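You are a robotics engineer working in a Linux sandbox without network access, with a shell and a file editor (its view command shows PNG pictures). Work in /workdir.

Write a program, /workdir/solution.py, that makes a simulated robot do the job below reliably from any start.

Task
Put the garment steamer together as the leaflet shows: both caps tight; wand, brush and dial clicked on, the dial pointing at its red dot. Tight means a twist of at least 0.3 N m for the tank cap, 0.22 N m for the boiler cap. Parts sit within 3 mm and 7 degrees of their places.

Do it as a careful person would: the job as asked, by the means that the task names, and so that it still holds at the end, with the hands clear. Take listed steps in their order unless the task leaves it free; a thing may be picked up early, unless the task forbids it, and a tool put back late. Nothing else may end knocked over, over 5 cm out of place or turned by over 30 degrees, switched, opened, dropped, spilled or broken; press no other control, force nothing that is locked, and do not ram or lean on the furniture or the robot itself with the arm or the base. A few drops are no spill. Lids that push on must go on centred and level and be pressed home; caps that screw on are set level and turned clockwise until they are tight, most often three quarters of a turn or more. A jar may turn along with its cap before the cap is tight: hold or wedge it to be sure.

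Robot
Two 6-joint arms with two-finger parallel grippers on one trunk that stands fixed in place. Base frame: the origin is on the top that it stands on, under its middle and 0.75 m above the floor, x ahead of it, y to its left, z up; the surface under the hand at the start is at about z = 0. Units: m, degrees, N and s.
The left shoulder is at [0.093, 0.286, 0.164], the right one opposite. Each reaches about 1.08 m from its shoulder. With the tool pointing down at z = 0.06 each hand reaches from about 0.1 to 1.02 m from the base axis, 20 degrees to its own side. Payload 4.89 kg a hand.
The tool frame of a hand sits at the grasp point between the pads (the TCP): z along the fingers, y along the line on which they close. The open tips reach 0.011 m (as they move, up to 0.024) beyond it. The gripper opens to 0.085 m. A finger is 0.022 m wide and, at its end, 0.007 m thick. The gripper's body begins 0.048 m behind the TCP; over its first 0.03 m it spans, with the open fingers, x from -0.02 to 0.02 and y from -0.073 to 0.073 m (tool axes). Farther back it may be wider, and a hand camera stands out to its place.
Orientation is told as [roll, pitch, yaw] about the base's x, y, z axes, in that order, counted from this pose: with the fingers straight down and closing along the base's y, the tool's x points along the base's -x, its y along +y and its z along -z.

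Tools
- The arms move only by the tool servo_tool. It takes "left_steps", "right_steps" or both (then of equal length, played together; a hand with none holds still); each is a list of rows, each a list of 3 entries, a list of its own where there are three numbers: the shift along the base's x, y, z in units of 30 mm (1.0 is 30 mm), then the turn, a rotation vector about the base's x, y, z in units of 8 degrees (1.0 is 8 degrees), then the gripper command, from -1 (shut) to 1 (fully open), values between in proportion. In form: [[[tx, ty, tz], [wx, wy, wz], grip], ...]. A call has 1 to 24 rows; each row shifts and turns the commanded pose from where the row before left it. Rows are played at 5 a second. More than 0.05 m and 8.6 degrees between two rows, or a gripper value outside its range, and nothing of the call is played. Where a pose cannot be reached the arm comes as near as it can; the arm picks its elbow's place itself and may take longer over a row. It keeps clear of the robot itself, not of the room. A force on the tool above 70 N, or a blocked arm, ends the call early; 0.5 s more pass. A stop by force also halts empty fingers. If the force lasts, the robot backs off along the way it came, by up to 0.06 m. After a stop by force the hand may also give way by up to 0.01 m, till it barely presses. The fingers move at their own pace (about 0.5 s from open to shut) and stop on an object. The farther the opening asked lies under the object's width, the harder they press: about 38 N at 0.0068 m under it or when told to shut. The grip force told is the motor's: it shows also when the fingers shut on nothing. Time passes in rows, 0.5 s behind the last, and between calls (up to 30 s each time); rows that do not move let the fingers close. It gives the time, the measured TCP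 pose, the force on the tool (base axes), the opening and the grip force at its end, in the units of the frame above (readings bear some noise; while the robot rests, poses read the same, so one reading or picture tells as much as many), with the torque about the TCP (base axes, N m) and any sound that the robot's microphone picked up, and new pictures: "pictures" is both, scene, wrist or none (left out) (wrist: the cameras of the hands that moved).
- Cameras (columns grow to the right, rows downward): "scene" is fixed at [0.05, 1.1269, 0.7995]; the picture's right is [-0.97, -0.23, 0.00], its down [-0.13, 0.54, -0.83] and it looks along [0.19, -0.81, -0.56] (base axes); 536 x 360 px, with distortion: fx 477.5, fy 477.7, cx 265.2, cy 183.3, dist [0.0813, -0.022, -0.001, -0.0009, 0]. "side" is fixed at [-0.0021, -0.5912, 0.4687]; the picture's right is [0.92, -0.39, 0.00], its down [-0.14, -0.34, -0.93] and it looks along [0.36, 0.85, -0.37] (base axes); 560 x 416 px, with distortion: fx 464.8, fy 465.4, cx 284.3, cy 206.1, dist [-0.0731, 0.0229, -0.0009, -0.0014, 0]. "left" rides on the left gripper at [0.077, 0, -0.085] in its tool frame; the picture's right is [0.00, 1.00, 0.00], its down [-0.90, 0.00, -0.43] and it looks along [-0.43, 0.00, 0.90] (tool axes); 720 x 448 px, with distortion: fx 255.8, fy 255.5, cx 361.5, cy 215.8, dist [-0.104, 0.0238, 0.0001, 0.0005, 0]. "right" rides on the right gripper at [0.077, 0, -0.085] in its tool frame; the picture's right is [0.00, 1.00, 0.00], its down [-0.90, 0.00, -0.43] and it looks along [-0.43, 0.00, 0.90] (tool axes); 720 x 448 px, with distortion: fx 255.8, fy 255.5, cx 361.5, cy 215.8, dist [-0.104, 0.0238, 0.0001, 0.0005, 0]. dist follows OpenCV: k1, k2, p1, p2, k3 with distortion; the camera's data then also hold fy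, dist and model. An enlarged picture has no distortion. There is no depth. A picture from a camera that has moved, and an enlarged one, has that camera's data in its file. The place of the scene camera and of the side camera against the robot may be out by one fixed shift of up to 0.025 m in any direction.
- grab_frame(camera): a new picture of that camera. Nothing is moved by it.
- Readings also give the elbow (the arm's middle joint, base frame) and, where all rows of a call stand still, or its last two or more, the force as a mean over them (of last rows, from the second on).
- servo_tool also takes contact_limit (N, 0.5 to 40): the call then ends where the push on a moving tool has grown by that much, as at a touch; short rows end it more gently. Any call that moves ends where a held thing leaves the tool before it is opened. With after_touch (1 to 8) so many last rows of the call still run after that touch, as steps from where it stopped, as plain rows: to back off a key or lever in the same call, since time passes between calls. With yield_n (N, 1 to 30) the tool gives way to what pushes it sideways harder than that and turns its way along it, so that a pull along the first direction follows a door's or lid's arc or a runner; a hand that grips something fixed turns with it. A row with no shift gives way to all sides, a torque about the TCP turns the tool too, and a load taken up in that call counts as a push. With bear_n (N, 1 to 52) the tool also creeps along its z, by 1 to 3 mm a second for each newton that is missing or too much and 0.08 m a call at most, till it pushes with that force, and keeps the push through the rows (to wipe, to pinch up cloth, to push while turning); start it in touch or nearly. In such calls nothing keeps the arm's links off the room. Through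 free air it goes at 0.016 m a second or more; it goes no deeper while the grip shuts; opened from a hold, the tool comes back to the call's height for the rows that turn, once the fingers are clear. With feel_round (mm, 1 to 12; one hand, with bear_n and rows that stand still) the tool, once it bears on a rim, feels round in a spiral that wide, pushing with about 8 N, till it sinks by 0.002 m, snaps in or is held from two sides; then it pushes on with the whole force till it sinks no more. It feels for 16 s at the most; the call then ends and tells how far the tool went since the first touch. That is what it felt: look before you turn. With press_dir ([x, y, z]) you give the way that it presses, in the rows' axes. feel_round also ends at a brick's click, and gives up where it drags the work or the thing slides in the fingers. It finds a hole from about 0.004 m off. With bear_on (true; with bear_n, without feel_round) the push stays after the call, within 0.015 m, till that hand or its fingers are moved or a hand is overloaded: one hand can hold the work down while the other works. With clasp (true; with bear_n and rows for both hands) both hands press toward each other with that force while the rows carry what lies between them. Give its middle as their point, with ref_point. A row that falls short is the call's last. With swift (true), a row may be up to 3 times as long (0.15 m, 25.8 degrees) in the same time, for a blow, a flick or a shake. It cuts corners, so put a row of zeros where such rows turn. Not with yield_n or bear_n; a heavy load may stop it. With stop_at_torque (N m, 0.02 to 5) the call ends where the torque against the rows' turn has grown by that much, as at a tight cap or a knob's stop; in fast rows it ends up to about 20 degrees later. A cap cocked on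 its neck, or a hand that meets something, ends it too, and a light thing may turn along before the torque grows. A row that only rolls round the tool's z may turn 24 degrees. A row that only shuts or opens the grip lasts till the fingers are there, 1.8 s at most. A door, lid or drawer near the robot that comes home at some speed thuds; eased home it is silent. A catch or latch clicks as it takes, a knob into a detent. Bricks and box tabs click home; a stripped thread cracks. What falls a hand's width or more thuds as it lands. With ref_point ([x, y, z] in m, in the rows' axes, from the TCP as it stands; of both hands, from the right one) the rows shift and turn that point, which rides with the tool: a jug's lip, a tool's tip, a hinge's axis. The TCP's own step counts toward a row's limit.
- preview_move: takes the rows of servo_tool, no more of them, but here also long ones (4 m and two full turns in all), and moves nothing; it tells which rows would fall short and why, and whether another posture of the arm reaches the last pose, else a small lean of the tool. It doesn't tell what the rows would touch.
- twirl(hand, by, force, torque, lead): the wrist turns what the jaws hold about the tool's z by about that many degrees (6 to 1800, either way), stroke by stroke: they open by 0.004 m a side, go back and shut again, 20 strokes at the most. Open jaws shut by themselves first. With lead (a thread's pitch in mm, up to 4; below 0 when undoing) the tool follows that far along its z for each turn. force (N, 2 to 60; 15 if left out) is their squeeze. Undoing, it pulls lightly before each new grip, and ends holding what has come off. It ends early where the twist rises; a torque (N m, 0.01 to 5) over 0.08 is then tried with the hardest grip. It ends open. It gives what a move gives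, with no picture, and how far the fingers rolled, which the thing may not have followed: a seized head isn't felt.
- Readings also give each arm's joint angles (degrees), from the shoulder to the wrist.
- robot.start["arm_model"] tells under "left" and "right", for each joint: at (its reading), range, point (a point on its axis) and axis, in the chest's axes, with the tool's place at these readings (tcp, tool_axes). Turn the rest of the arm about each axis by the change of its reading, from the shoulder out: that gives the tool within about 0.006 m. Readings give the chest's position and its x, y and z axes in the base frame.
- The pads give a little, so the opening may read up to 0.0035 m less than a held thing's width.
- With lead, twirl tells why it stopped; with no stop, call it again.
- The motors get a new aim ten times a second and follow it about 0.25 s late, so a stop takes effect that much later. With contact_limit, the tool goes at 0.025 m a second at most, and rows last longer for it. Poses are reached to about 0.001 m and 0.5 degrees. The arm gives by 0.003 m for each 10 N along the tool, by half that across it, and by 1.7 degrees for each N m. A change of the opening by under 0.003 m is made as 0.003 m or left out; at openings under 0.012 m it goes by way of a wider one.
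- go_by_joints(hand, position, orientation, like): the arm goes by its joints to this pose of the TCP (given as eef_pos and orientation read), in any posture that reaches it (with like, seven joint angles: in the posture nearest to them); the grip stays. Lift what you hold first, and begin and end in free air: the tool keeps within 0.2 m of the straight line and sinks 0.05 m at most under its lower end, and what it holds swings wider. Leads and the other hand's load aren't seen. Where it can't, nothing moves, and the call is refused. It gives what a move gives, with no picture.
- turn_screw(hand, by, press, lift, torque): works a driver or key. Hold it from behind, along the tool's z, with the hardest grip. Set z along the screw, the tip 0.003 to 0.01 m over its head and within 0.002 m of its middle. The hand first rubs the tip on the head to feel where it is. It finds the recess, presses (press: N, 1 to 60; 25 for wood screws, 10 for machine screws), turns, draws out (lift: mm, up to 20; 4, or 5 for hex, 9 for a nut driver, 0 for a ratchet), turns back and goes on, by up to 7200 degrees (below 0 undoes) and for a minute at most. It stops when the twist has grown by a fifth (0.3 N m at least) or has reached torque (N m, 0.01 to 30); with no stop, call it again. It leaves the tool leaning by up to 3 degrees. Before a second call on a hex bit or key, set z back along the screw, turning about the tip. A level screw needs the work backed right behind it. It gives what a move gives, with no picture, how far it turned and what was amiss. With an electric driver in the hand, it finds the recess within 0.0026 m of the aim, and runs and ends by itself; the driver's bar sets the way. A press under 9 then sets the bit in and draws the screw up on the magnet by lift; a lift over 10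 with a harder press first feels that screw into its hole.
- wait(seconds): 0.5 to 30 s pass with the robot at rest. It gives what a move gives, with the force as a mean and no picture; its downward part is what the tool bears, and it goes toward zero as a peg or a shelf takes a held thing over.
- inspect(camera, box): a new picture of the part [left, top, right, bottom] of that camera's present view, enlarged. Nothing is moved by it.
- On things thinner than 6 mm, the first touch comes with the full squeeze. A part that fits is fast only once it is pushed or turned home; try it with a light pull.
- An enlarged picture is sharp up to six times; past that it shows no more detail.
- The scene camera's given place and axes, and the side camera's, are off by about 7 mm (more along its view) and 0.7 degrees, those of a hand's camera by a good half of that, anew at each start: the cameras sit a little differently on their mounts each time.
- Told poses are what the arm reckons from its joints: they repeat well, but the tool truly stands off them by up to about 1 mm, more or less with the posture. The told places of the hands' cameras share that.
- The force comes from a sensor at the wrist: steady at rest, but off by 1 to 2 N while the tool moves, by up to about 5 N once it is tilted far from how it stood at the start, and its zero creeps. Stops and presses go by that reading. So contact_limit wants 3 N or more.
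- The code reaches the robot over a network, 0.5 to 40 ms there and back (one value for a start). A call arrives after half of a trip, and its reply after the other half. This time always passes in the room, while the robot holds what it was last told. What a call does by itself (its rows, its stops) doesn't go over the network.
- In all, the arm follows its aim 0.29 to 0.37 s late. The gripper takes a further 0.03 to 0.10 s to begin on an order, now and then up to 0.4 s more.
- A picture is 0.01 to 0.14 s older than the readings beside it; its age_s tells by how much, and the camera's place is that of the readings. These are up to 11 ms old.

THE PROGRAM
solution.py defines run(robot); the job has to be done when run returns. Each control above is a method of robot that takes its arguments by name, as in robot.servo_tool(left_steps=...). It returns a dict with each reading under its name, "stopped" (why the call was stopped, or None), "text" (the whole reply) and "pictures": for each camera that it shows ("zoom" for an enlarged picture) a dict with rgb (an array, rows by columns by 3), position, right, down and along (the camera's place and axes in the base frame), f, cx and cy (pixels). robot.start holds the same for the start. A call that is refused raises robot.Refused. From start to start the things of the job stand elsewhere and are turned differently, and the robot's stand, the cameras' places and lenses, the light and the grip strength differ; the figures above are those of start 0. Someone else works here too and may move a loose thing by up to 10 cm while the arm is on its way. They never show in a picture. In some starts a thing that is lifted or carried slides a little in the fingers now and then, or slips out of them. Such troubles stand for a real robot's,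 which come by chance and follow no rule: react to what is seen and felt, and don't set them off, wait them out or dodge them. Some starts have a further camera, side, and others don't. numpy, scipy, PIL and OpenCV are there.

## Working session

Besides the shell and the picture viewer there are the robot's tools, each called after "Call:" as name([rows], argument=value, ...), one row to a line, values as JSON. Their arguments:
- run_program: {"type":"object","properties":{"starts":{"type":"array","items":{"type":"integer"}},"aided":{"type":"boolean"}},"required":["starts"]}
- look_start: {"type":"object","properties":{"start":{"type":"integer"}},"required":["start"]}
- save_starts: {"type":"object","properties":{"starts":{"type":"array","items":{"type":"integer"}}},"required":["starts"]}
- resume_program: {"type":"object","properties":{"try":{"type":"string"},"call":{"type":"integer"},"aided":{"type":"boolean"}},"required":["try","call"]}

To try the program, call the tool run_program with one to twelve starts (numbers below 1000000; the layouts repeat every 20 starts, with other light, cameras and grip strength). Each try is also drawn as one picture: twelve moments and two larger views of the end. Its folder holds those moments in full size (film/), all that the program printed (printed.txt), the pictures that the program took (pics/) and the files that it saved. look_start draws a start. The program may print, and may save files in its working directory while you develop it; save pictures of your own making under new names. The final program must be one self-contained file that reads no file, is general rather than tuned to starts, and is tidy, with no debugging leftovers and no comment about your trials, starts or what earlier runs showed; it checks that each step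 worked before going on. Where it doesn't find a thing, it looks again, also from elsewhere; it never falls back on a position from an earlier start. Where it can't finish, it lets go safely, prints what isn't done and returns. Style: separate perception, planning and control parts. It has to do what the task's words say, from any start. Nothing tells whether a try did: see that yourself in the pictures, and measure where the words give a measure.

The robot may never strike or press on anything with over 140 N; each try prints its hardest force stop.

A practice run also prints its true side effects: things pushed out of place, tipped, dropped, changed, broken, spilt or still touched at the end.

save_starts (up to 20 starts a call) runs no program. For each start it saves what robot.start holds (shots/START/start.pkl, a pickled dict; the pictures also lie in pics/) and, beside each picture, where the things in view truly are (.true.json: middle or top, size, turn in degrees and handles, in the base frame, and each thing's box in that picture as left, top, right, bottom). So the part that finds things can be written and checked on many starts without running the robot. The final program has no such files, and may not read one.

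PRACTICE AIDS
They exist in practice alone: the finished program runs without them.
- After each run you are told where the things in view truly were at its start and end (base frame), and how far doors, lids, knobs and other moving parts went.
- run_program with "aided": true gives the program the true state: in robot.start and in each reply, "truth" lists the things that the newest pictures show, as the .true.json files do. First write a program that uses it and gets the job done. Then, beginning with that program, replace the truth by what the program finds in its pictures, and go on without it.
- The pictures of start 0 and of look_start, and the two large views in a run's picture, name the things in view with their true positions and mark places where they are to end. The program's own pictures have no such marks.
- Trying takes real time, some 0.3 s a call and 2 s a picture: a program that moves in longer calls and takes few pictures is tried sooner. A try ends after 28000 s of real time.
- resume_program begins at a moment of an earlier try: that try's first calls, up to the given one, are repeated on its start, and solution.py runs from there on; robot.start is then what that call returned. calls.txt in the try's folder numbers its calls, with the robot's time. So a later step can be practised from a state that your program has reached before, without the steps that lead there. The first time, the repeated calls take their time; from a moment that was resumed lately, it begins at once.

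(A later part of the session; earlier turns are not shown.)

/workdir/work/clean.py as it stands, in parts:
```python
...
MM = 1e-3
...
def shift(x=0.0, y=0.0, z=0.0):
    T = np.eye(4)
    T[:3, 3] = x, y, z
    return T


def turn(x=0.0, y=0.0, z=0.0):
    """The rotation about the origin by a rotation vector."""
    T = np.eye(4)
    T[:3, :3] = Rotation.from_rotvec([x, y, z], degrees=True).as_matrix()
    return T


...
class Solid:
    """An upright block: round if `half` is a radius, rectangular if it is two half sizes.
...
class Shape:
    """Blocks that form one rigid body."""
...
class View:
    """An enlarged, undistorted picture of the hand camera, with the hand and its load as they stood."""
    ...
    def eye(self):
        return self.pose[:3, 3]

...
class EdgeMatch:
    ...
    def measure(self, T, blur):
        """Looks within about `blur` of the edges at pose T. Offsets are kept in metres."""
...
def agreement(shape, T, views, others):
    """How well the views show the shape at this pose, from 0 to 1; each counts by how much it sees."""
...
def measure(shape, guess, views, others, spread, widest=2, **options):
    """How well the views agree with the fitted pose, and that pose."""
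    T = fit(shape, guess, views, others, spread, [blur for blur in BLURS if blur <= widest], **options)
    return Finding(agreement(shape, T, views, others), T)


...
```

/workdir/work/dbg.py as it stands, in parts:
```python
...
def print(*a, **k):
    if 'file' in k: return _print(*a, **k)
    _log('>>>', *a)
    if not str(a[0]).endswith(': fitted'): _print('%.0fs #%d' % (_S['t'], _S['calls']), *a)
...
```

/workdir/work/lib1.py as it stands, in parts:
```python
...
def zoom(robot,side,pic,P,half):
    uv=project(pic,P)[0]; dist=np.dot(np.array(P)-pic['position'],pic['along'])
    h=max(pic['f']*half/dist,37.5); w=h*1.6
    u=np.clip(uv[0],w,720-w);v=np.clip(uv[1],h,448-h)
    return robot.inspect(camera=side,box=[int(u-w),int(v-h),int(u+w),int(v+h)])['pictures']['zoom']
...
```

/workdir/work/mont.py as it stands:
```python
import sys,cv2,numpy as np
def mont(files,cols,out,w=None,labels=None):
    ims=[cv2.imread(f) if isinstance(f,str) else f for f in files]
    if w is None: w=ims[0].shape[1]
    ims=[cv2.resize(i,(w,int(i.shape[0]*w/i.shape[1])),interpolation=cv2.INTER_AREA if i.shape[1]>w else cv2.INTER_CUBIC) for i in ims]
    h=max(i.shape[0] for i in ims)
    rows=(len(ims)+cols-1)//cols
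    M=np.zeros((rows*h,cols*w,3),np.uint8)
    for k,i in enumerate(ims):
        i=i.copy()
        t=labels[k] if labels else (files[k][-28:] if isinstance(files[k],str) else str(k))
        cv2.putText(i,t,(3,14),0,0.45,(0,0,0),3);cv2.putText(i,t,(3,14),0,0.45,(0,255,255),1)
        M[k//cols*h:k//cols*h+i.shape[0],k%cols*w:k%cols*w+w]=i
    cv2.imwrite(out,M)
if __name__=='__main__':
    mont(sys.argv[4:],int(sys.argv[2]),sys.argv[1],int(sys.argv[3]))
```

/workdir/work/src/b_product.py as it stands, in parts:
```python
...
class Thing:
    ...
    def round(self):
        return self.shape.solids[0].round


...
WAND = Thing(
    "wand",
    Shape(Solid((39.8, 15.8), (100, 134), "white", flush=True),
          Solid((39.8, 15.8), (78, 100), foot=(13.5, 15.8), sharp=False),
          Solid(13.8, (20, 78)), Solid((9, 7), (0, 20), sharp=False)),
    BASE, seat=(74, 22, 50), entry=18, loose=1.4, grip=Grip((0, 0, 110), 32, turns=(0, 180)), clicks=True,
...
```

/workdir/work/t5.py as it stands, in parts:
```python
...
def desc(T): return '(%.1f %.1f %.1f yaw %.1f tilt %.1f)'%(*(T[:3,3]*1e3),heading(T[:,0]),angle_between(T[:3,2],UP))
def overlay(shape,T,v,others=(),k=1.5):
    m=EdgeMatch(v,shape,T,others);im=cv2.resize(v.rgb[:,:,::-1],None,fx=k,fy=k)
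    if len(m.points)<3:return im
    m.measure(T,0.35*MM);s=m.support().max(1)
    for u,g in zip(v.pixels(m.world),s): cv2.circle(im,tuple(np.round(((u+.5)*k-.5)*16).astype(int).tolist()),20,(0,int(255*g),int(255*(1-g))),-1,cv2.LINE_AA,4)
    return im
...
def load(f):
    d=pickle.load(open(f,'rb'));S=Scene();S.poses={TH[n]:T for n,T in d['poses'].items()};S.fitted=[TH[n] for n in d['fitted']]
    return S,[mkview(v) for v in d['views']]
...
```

Call:
resume_program(try="018_start38", call=57)

```text
start 38: the program ran to its end; ended at 104 s after 23 calls; force stops 0; side effects: steamer seal is still touched; picture: runs/020_start38/film.png
truly, at the start (base frame, m): steamer base middle [0.311, 0.165, 0.036], turned -172.0 degrees; limescale trap middle [0.245, 0.328, 0.032], turned -90.0 degrees; seal ring middle [0.279, -0.052, 0.009], turned -30.0 degrees; water tank middle [0.415, 0.3, 0.045], turned -90.0 degrees; filter cartridge middle [0.33, 0.326, 0.039], turned -90.0 degrees; boiler cap middle [0.288, -0.12, 0.022], turned 0.0 degrees; steam dial middle [0.211, 0.282, 0.012], turned -140.0 degrees; tank cap middle [0.285, 0.28, 0.02], turned -90.0 degrees; steam wand middle [0.425, -0.1, 0.072], turned -90.0 degrees; fabric brush middle [0.357, -0.1, 0.013], turned -90.0 degrees; front flap middle [0.57, 0.533, 0.295], turned to 0.0 degrees (shut 0.0, open 90.0); front flap middle [0.575, 0.523, 0.379], turned to 0.0 degrees (shut 0.0, open 90.0); front flap middle [0.572, 0.537, 0.211], turned to 0.0 degrees (shut 0.0, open 90.0); front flap middle [0.569, 0.506, 0.462], turned to 0.0 degrees (shut 0.0, open 90.0); front flap middle [0.578, 0.54, 0.127], turned to 0.0 degrees (shut 0.0, open 90.0); mailer box lid middle [0.718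, 0.533, 0.334], turned to -0.0 degrees (shut 0.0, open 112.0)
truly, at the end (base frame, m): steamer base middle [0.311, 0.165, 0.036], turned -172.0 degrees; limescale trap middle [0.301, 0.141, 0.06], turned -103.0 degrees; seal ring middle [0.28, -0.051, 0.014], turned -25.0 degrees; water tank middle [0.415, 0.3, 0.045], turned -90.0 degrees; filter cartridge middle [0.33, 0.326, 0.039], turned -90.0 degrees; boiler cap middle [0.296, -0.12, 0.025], turned 5.0 degrees; steam dial middle [0.211, 0.282, 0.012], turned -140.0 degrees; tank cap middle [0.285, 0.28, 0.02], turned -90.0 degrees; steam wand middle [0.431, -0.088, 0.073], turned -85.0 degrees; fabric brush middle [0.363, -0.093, 0.016], turned -85.0 degrees; wand tray middle [0.33, -0.096, 0.014], turned -85.0 degrees; bagged black top middle [0.307, -0.334, 0.014], turned -92.0 degrees; bagged grey top middle [0.279, -0.341, 0.033], turned -91.0 degrees; bagged light blue top middle [0.279, -0.372, 0.048], turned -88.0 degrees; tank tray middle [0.325, 0.3, 0.012], turned -90.0 degrees; front flap middle [0.573, 0.166, 0.043], turned to 0.0 degrees (shut 0.0, open 90.0)
truly, parts that move: front flap turns from 0 (shut) to 90 (open) degrees: 0 at the start, 0 to 0 on the way, 0 at the end; front flap turns from 0 (shut) to 90 (open) degrees: 0 at the start, 0 to 0 on the way, 0 at the end; front flap turns from 0 (shut) to 90 (open) degrees: 0 at the start, 0 to 0 on the way, 0 at the end; front flap turns from 0 (shut) to 90 (open) degrees: 0 at the start, 0 to 0 on the way, 0 at the end; front flap turns from 0 (shut) to 90 (open) degrees: 0 at the start, 0 to 0 on the way, 0 at the end; mailer box lid turns from 0 (shut) to 112 (open) degrees: -0 at the start, -0 to -0 on the way, -0 at the end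; front flap turns from 0 (shut) to 90 (open) degrees: 0 at the start, 0 to 0 on the way, 0 at the end
down [279.1 -50.7  30. ] [-0.2, -0.1, 0.1] 58.8 0.0 F [0.4, -0.2, 0.6] T [0.02, 0.06, 0.02]  []
39 [279.1 -50.9  30. ] [-0.3, 0.0, -0.3] 42.0 10.6 F [-0.5, -1.0, 0.4] T [-0.03, 0.01, -0.19]  []
bear [279.6 -50.5  25.8] [-0.7, -0.2, 0.0] 42.0 11.7 F [-0.1, -1.5, 14.1] T [-0.37, 0.09, -0.06]  []
bear [279.9 -50.5  25.9] [-0.9, -0.3, -0.6] 42.0 33.3 F [-0.3, -2.3, 19.7] T [-0.45, 0.08, -0.35]  []
twist [278.5 -50.7  25.9] [-0.9, 0.0, 4.4] 41.7 33.3 F [-6.4, -3.4, 21.4] T [-0.47, 0.14, -0.47]  []
twist [277.5 -51.2  26. ] [-1.0, 0.2, 10.1] 41.1 32.0 F [-8.4, -3.8, 18.9] T [-0.43, 0.1, 0.47]  []
twist [277.3 -51.4  26.1] [-1.0, 0.1, 14.4] 40.5 29.8 F [-9.4, -5.5, 20.6] T [-0.48, 0.16, -0.41]  []
twist [276.7 -51.5  26. ] [-1.1, 0.3, 18.9] 41.1 32.1 F [-12.3, -5.1, 22.1] T [-0.46, 0.02, -0.48]  []
twist [279.5 -50.7  26.3] [-0.8, -0.2, 10.9] 41.1 30.9 F [-1.5, -3.5, 18.6] T [-0.36, 0.22, 0.57]  []
twist [281.4 -50.7  25.9] [-0.8, -0.4, 1.0] 42.0 33.6 F [3.2, -2.7, 18.1] T [-0.41, 0.07, 0.5]  []
up [281.2 -50.7  26. ] [-0.6, -0.4, 1.0] 42.0 33.6 F [3.3, -1.5, 11.3] T [-0.22, 0.1, 0.54]  []
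up [279.9 -51.   26.3] [-0.4, -0.3, 1.1] 42.0 33.3 F [1.2, -0.7, 2.1] T [0.03, 0.05, 0.62]  []
up [278.9 -50.8  28.9] [-0.3, -0.2, -0.2] 42.0 32.1 F [0.7, -0.9, -0.4] T [0.34, 0.04, 0.39]  []
up [278.7 -51.4  31.9] [-0.3, -0.2, -0.2] 41.7 31.4 F [-0.2, -1.5, -0.4] T [-0.07, 0.06, -0.53]  []
```

```bash
cd /workdir; python3 work/mont.py work/m.png 2 720 runs/018_start31/o05[1235]* runs/018_start21/o05[12]*; cat runs/018_start31/pics/$(ls runs/018_start31/pics | grep json | tail -1); tail -5 runs/018_start31/calls.txt | cut -c1-200; grep -E "confirm base|calibrate" runs/018_start31/log.txt | cut -c1-150
```

```text
{"position": [0.0555, 0.0202, 0.2988], "right": [0.2186, 0.9758, -0.0045], "down": [0.8894, -0.1974, 0.4124], "along": [0.4015, -0.0941, -0.911], "f": 902.5, "cx": 362.1, "cy": 354.2, "age_s": 0.081}235 431.1 s inspect
236 433.2 s servo_tool
237 437.6 s servo_tool
238 439.4 s servo_tool
239 440.6 s servo_tool
  37.5 #27 calibrate (206.2 8.8 0.0 yaw 172.8 tilt 0.0) ([1.7, -1.3, 2.8], [-0.19, 0.01, -0.01])
  64.6 #42 confirm base True (206.2 8.8 0.1 yaw 172.9 tilt 0.0) [0.73] o5 TRUE [0.206, 0.009, 0.036] yaw 173.0 tilt 0 z [0.0, 0.072] 
  68.1 #47 confirm base True (206.1 8.8 0.6 yaw 172.9 tilt 0.0) [0.7, 0.76] o7 TRUE [0.206, 0.009, 0.036] yaw 173.0 tilt 0 z [0.0, 0.072] 
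  91.5 #67 confirm base True (206.0 8.7 -0.0 yaw 172.9 tilt 0.0) [0.81] o12 TRUE [0.206, 0.009, 0.036] yaw 173.0 tilt 0 z [0.0, 0.072] 
  94.2 #71 confirm base True (206.1 8.7 -0.0 yaw 172.9 tilt 0.0) [0.8, 0.72] o14 TRUE [0.206, 0.009, 0.036] yaw 173.0 tilt 0 z [0.0, 0.072] 
 116.3 #89 confirm base True (206.1 9.0 0.3 yaw 172.9 tilt 0.0) [0.72] o19 TRUE [0.206, 0.009, 0.036] yaw 173.0 tilt 0 z [0.0, 0.072] 
 119.8 #94 confirm base True (206.2 9.0 0.2 yaw 172.9 tilt 0.0) [0.71, 0.84] o21 TRUE [0.206, 0.009, 0.036] yaw 173.0 tilt 0 z [0.0, 0.072] 
 223.4 #116 confirm base True (205.3 6.5 0.1 yaw 170.3 tilt 0.0) [0.8] o26 TRUE [0.205, 0.006, 0.036] yaw 170.0 tilt 0 z [0.0, 0.072] 
 226.0 #120 confirm base True (205.4 6.6 0.5 yaw 170.3 tilt 0.0) [0.78, 0.66] o28 TRUE [0.205, 0.006, 0.036] yaw 170.0 tilt 0 z [0.0, 0.072] 
 257.4 #143 confirm base True (205.4 6.7 0.3 yaw 170.2 tilt 0.0) [0.72] o33 TRUE [0.205, 0.006, 0.036] yaw 170.0 tilt 0 z [0.0, 0.072] 
 260.2 #147 confirm base True (205.4 6.7 0.1 yaw 170.3 tilt 0.0) [0.72, 0.88] o35 TRUE [0.205, 0.006, 0.036] yaw 170.0 tilt 0 z [0.0, 0.072] 
 412.5 #223 confirm base True (205.3 8.2 0.5 yaw 167.3 tilt 0.0) [0.86] o54 TRUE [0.205, 0.008, 0.036] yaw 167.0 tilt 0 z [0.0, 0.072] 
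 416.2 #228 confirm base True (205.3 8.2 0.1 yaw 167.2 tilt 0.0) [0.84, 0.58] o56 TRUE [0.205, 0.008, 0.036] yaw 167.0 tilt 0 z [0.0, 0.072] 
 431.0 #235 confirm base False (205.3 8.2 0.1 yaw 167.2 tilt 0.0) [0.84, 0.05] o58 TRUE [0.181, 0.012, 0.053] yaw 167.0 tilt 10 z [-0.001, 0.107] 
```

View /workdir/work/m.png

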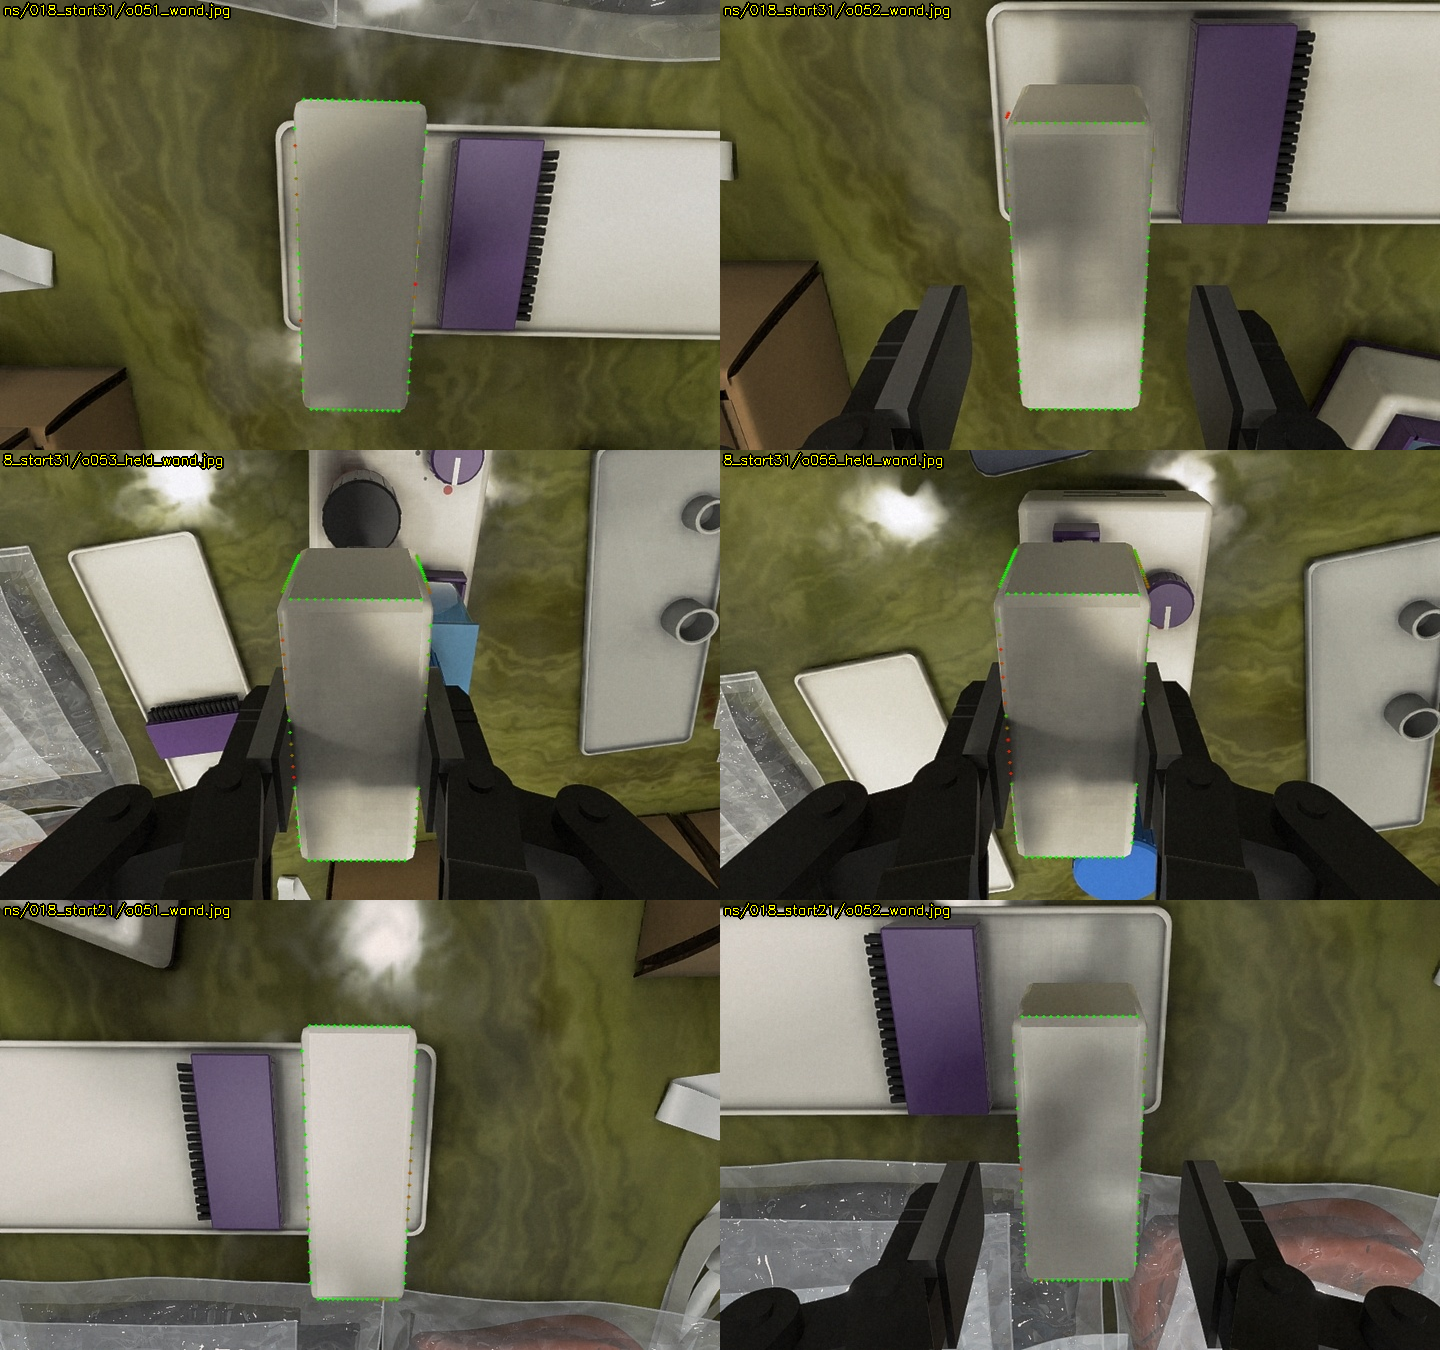

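```bash
cd /workdir; cat > /tmp/a.py <<'E'
import sys,json,glob,re; sys.argv=['x']
exec(open('/workdir/work/t5.py').read().split("if __name__")[0])
from scipy.optimize import minimize
def views(run,near):
    L=open(f'runs/{run}/log.txt').read();m=re.search(r'calibrate .*?\) \((\[.*?\]), (\[.*?\])\)',L)
    mount=shift(*np.array(eval(m[1]))*MM)@turn(*eval(m[2]));out=[]
    for f in sorted(glob.glob(f'runs/{run}/pics/*zoom.json')):
        j=json.load(open(f))
        if np.hypot(*(np.array(j['position'][:2])-near))<.14 and int(f.split('/')[-1][:3])>250:
            j['rgb']=cv2.imread(f[:-4]+'png')[:,:,::-1].copy();out.append((f,View(j,mount,[])))
    return out
R=[]
for run,T in (('018_start21',shift(.4292,-.0905,.004)@turn(z=-91.7)),('018_start31',shift(.4325,-.1885,.004)@turn(z=-90.3))):
    V=[v for f,v in views(run,T[:2,3]) if v.eye[2]>.22 and agreement(WAND.shape,T,[v],[])>.25][:3];print(len(V),[v.eye.round(3) for v in V]);R.append((T,V))
def mk(p):
    hx,hy,top,low,bev,r=p
    return Shape(Solid((hx,hy),(low,top),"white",bevel=bev),Solid((hx,hy),(78,low),foot=(13.5,hy),sharp=False),Solid(r,(20,78)),Solid((9,7),(0,20),sharp=False))
def cost(p,show=False):
    sh=mk(p);tot=0
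    for T,V in R:
        sc,T=measure(sh,T,V,[],(3,3,0,0,0,3),1);tot+=sc
        if show:print(desc(T),[round(agreement(sh,T,[v],[]),2) for v in V],desc(measure(sh,T,V[::2],[],(3,3,3,1,1,3),1).pose),desc(measure(sh,T,V[2:],[],(3,3,3,3,3,3),1).pose))
    return -tot
for bev in (0,1.6):
    p=np.array([39.8,15.8,134 if bev==0 else 135,101,bev,13.8])
    for step in (1,.5,.25,.25):
        for k in range(6):
            if k==4 and bev==0: continue
            c=[cost(p+np.eye(6)[k]*d*step*(2 if k==3 else 1)) for d in (-1,0,1)];p=p+np.eye(6)[k]*(np.argmin(c)-1)*step*(2 if k==3 else 1)
    print(p,cost(p,True))
    if bev==0: mont.mont([overlay(mk(p),measure(mk(p),T,V,[],(3,3,0,0,0,3),1).pose,v,k=1.3) for T,V in R for v in V[1:]],2,'work/m.png',900)
E
python3 /tmp/a.py
```

```text
0 []
0 []
(429.2 -90.5 4.0 yaw -91.7 tilt 0.0) [] (429.2 -90.5 4.0 yaw -91.7 tilt 0.0) (429.2 -90.5 4.0 yaw -91.7 tilt 0.0)
(432.5 -188.5 4.0 yaw -90.3 tilt 0.0) [] (432.5 -188.5 4.0 yaw -90.3 tilt 0.0) (432.5 -188.5 4.0 yaw -90.3 tilt 0.0)
[ 37.8  13.8 132.   97.    0.   11.8] -0.0Traceback (most recent call last):
  File "/tmp/a.py", line 31, in <module>
    if bev==0: mont.mont([overlay(mk(p),measure(mk(p),T,V,[],(3,3,0,0,0,3),1).pose,v,k=1.3) for T,V in R for v in V[1:]],2,'work/m.png',900)
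               ~~~~~~~~~^^^^^^^^^^^^^^^^^^^^^^^^^^^^^^^^^^^^^^^^^^^^^^^^^^^^^^^^^^^^^^^^^^^^^^^^^^^^^^^^^^^^^^^^^^^^^^^^^^^^^^^^^^^^^^^^^^^^
  File "/workdir/work/mont.py", line 6, in mont
    h=max(i.shape[0] for i in ims)
ValueError: max() iterable argument is empty
```

View /workdir/work/m.png

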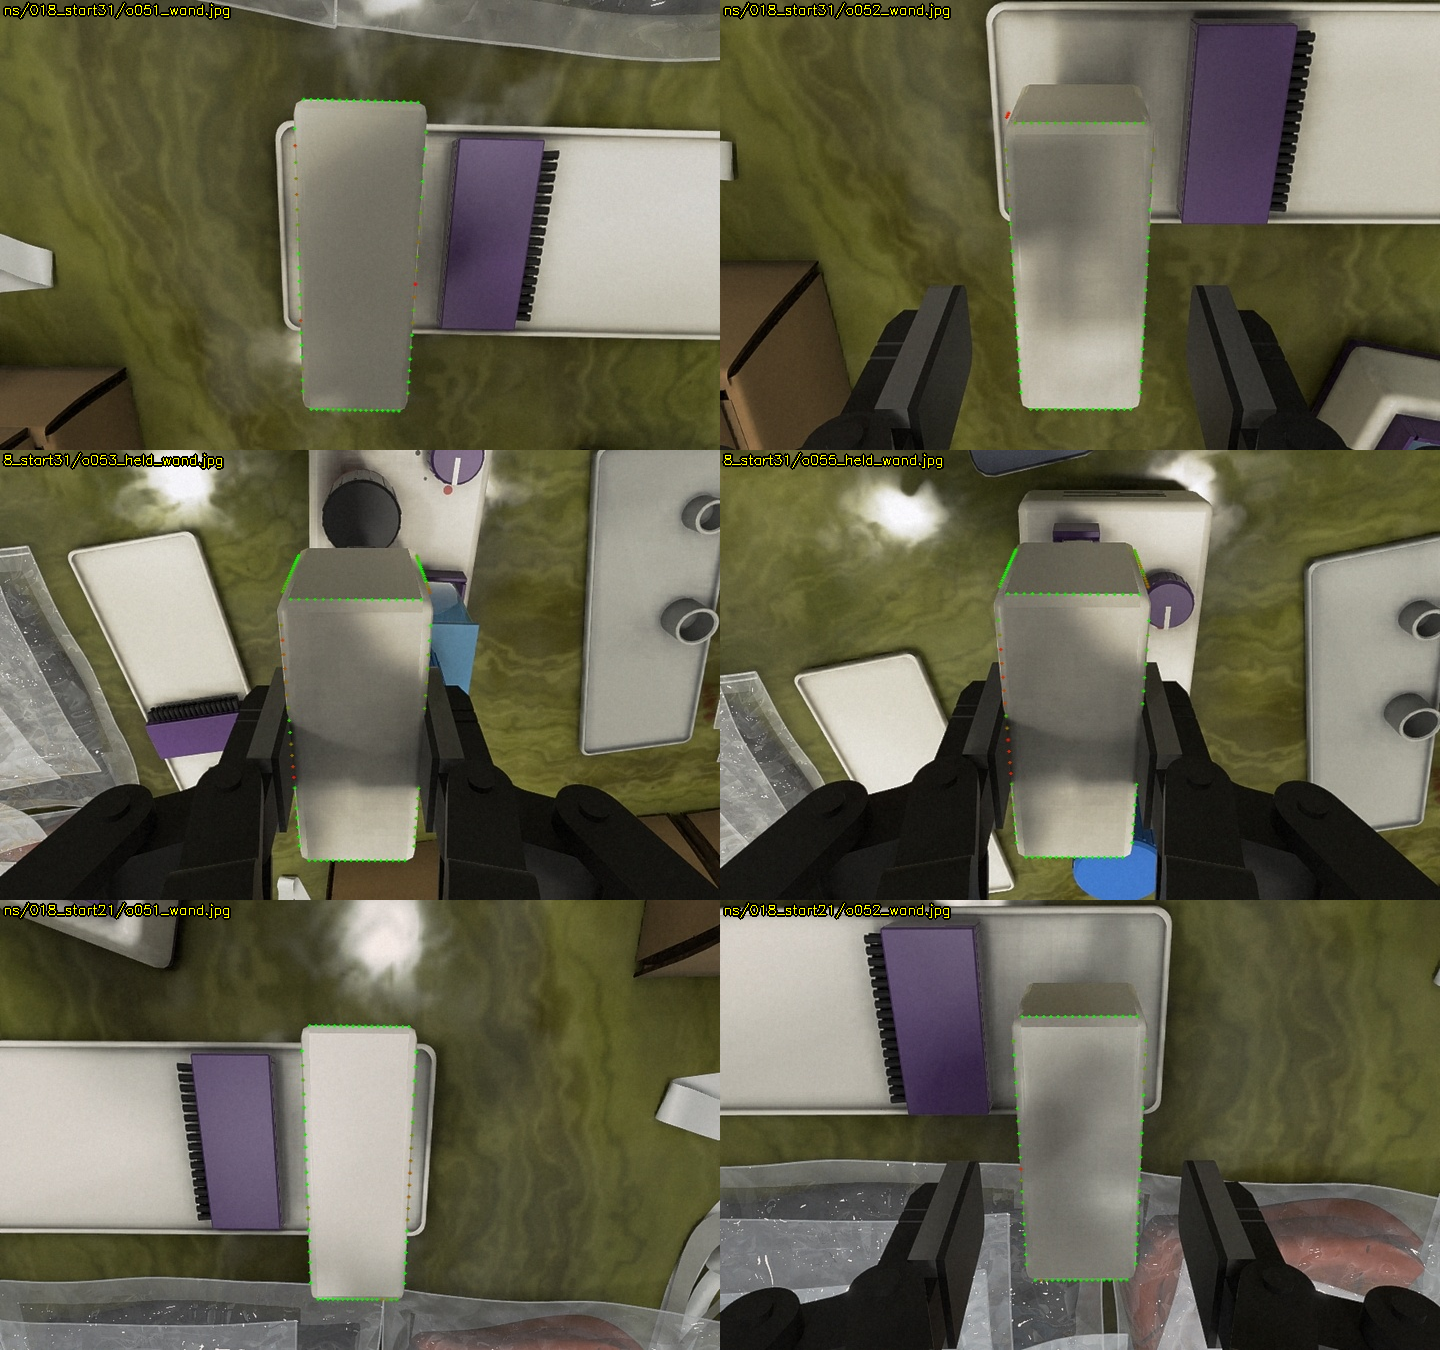

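```bash
cd /workdir; ls runs/018_start21/pics | grep png | tail -32 | tr '\n' ' '; ls runs/018_start21/pics | wc -l;  ls runs/018_start31/pics | wc -l; for f in $(ls runs/018_start31/pics/*zoom.json | tail -9); do echo $f $(cut -c1-45 $f); done
```

```text
176_zoom.png 179_zoom.png 184_zoom.png 190_zoom.png 191_zoom.png 195_zoom.png 196_zoom.png 202_zoom.png 205_zoom.png 209_zoom.png 216_zoom.png 217_zoom.png 221_zoom.png 222_zoom.png 232_zoom.png 234_zoom.png 237_zoom.png 241_zoom.png 259_zoom.png 262_zoom.png 266_zoom.png 268_zoom.png 270_zoom.png 272_zoom.png 274_zoom.png 276_zoom.png 279_zoom.png 281_zoom.png 283_zoom.png 285_zoom.png 288_zoom.png 290_zoom.png 162
146
runs/018_start31/pics/236_zoom.json {"position": [0.4343, -0.2089, 0.2768], "righ
runs/018_start31/pics/239_zoom.json {"position": [0.3063, -0.1874, 0.2417], "righ
runs/018_start31/pics/243_zoom.json {"position": [0.4323, -0.2649, 0.2567], "righ
runs/018_start31/pics/251_zoom.json {"position": [0.129, -0.0016, 0.3273], "right
runs/018_start31/pics/252_zoom.json {"position": [0.129, -0.0016, 0.3273], "right
runs/018_start31/pics/256_zoom.json {"position": [0.0543, 0.0201, 0.2986], "right
runs/018_start31/pics/257_zoom.json {"position": [0.0543, 0.0201, 0.2987], "right
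runs/018_start31/pics/264_zoom.json {"position": [0.0555, 0.0203, 0.2989], "right
runs/018_start31/pics/265_zoom.json {"position": [0.0555, 0.0202, 0.2988], "right
```

```bash
cd /workdir; sed -i 's/\[:3\])>250/[:3])>228/' /tmp/a.py; python3 /tmp/a.py
```

```text
3 [array([ 0.43 , -0.07 ,  0.287]), array([ 0.302, -0.088,  0.251]), array([ 0.432, -0.012,  0.265])]
3 [array([ 0.433, -0.209,  0.274]), array([ 0.306, -0.186,  0.239]), array([ 0.431, -0.265,  0.254])]
(429.4 -90.4 4.0 yaw -91.6 tilt 0.0) [np.float64(0.84), np.float64(0.58), np.float64(0.8)] (429.4 -91.0 3.9 yaw -91.6 tilt 0.3) (429.6 -91.0 4.0 yaw -91.5 tilt 0.3)
(432.5 -188.3 4.0 yaw -90.3 tilt 0.0) [np.float64(0.81), np.float64(0.5), np.float64(0.78)] (432.5 -187.7 3.9 yaw -90.3 tilt 0.3) (432.2 -187.7 3.9 yaw -90.1 tilt 0.4)
[ 40.05  15.8  133.25  99.     0.    14.05] -1.3962994517705622
(429.4 -90.4 4.0 yaw -91.6 tilt 0.0) [np.float64(0.61), np.float64(0.47), np.float64(0.61)] (429.5 -91.0 4.1 yaw -91.6 tilt 0.3) (429.8 -90.8 4.4 yaw -91.6 tilt 0.3)
(432.5 -188.4 4.0 yaw -90.3 tilt 0.0) [np.float64(0.46), np.float64(0.44), np.float64(0.63)] (432.5 -188.1 4.1 yaw -90.3 tilt 0.2) (432.4 -187.9 4.1 yaw -90.3 tilt 0.3)
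[ 39.8   15.8  135.    98.5    1.6   14.05] -1.0772071805850008
```

View /workdir/work/m.png

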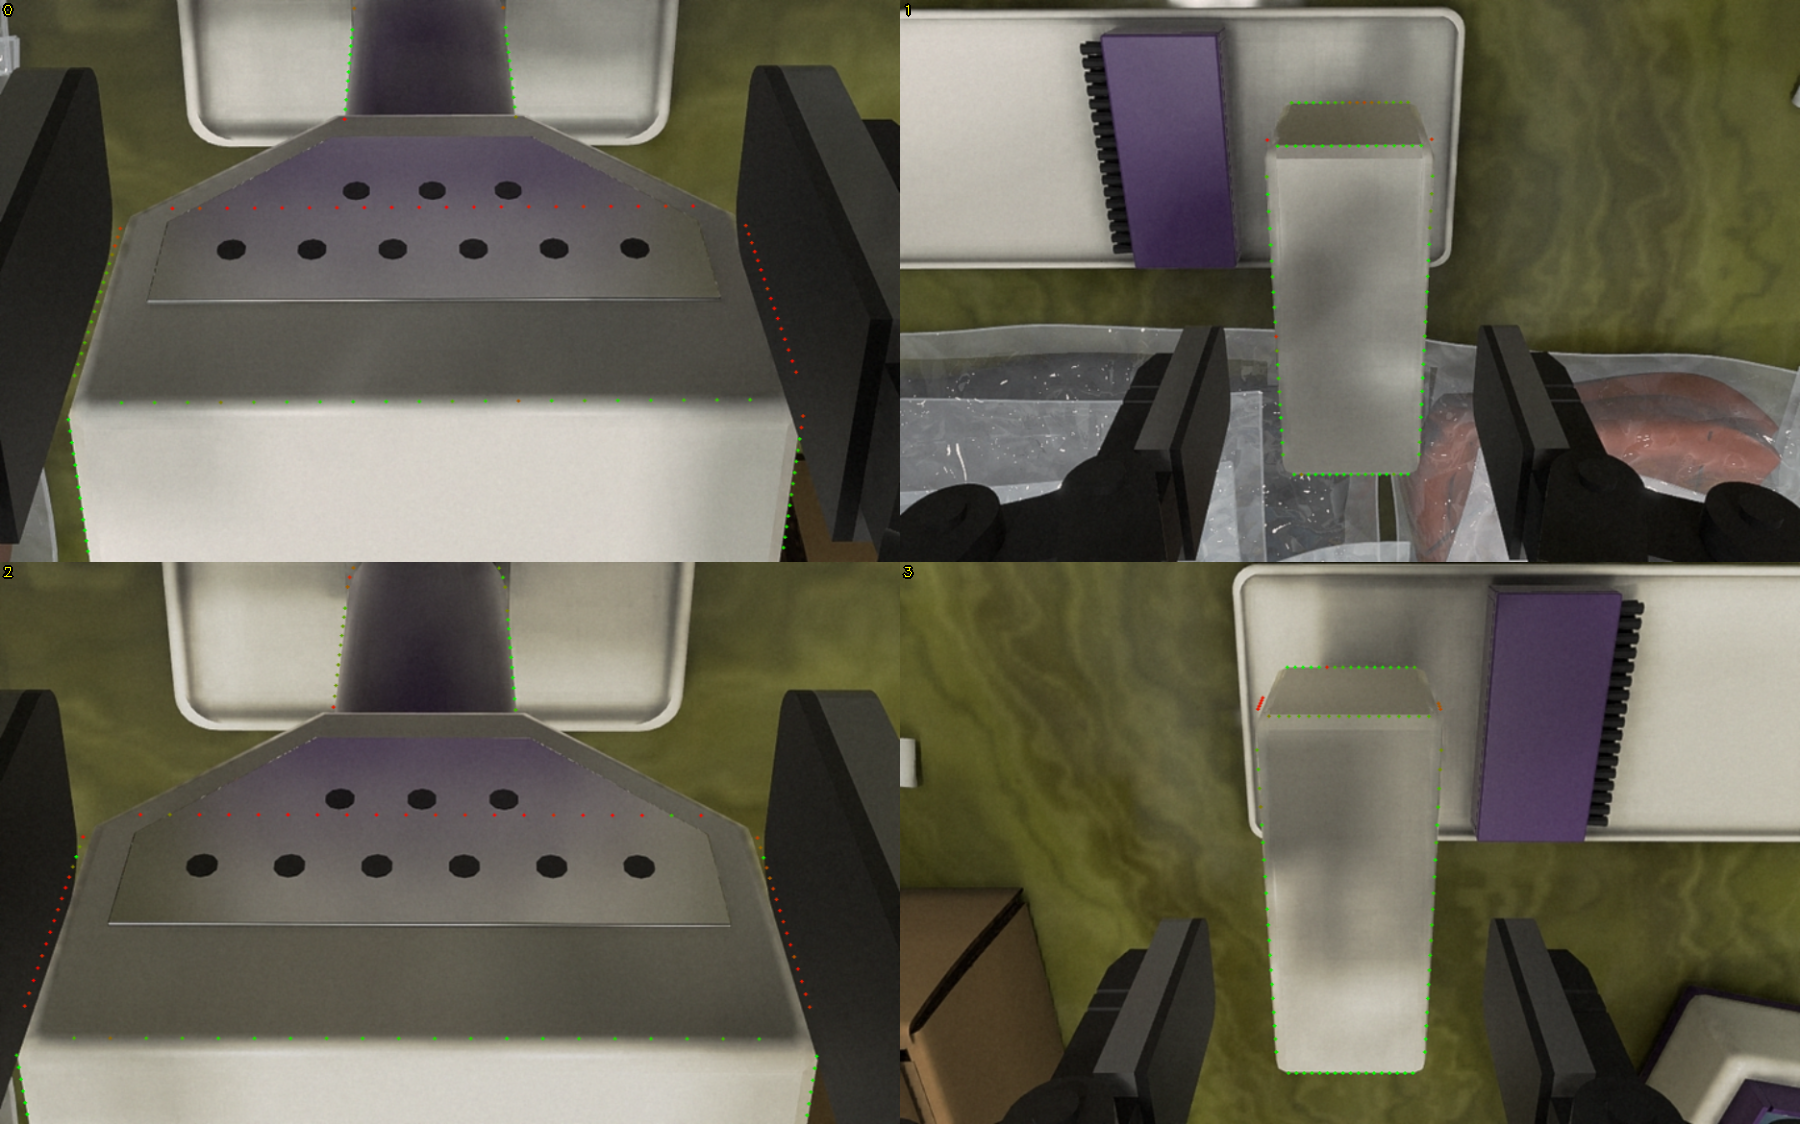

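```bash
cd /workdir; python3 - <<'E'
import pickle,numpy as np
st=pickle.load(open('shots/0/start.pkl','rb'));m=st['arm_model']['right']
for k,v in m.items(): print(k,np.round(v,3).tolist())
E
python3 work/mont.py work/m.png 2 800 runs/018_start21/film/$(ls runs/018_start21/film | sed -n 4p) runs/018_start21/film/$(ls runs/018_start21/film | sed -n 9p) runs/018_start21/o029* runs/018_start31/o029*; ls runs/018_start21/film
```

```text
at [31.24, 10.8, 0.0, 88.67, 99.45, 89.99, 31.26]
range [[-170.0, 170.0], [-95.0, 112.0], [0.0, 0.0], [2.0, 164.0], [-66.0, 273.0], [-170.0, 170.0], [-175.0, 175.0]]
point [[0.06, -0.42, 0.0], [-0.012, -0.302, 0.0], [-0.012, -0.302, 0.0], [0.124, -0.373, 0.418], [0.455, -0.172, 0.353], [0.389, -0.064, 0.353], [0.475, -0.012, 0.253]]
axis [[0.0, 0.0, 1.0], [-0.519, 0.855, 0.0], [0.0, 0.0, 0.0], [-0.519, 0.855, 0.0], [0.519, -0.855, 0.0], [-0.855, -0.519, 0.0], [-0.0, 0.0, -1.0]]
00_0s.png
01_19s.png
02_50s.png
03_67s.png
04_84s.png
05_104s.png
06_124s.png
07_216s.png
08_255s.png
09_302s.png
10_392s.png
11_457s.pngTraceback (most recent call last):
  File "<stdin>", line 3, in <module>
    return _wrapfunc(a, 'round', decimals=decimals, out=out)
    return _wrapit(obj, method, *args, **kwds)
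    result = getattr(arr, method)(*args, **kwds)
numpy._core._exceptions._UFuncOutputCastingError: Cannot cast ufunc 'multiply' output from dtype('float64') to dtype('bool') with casting rule 'same_kind'
```

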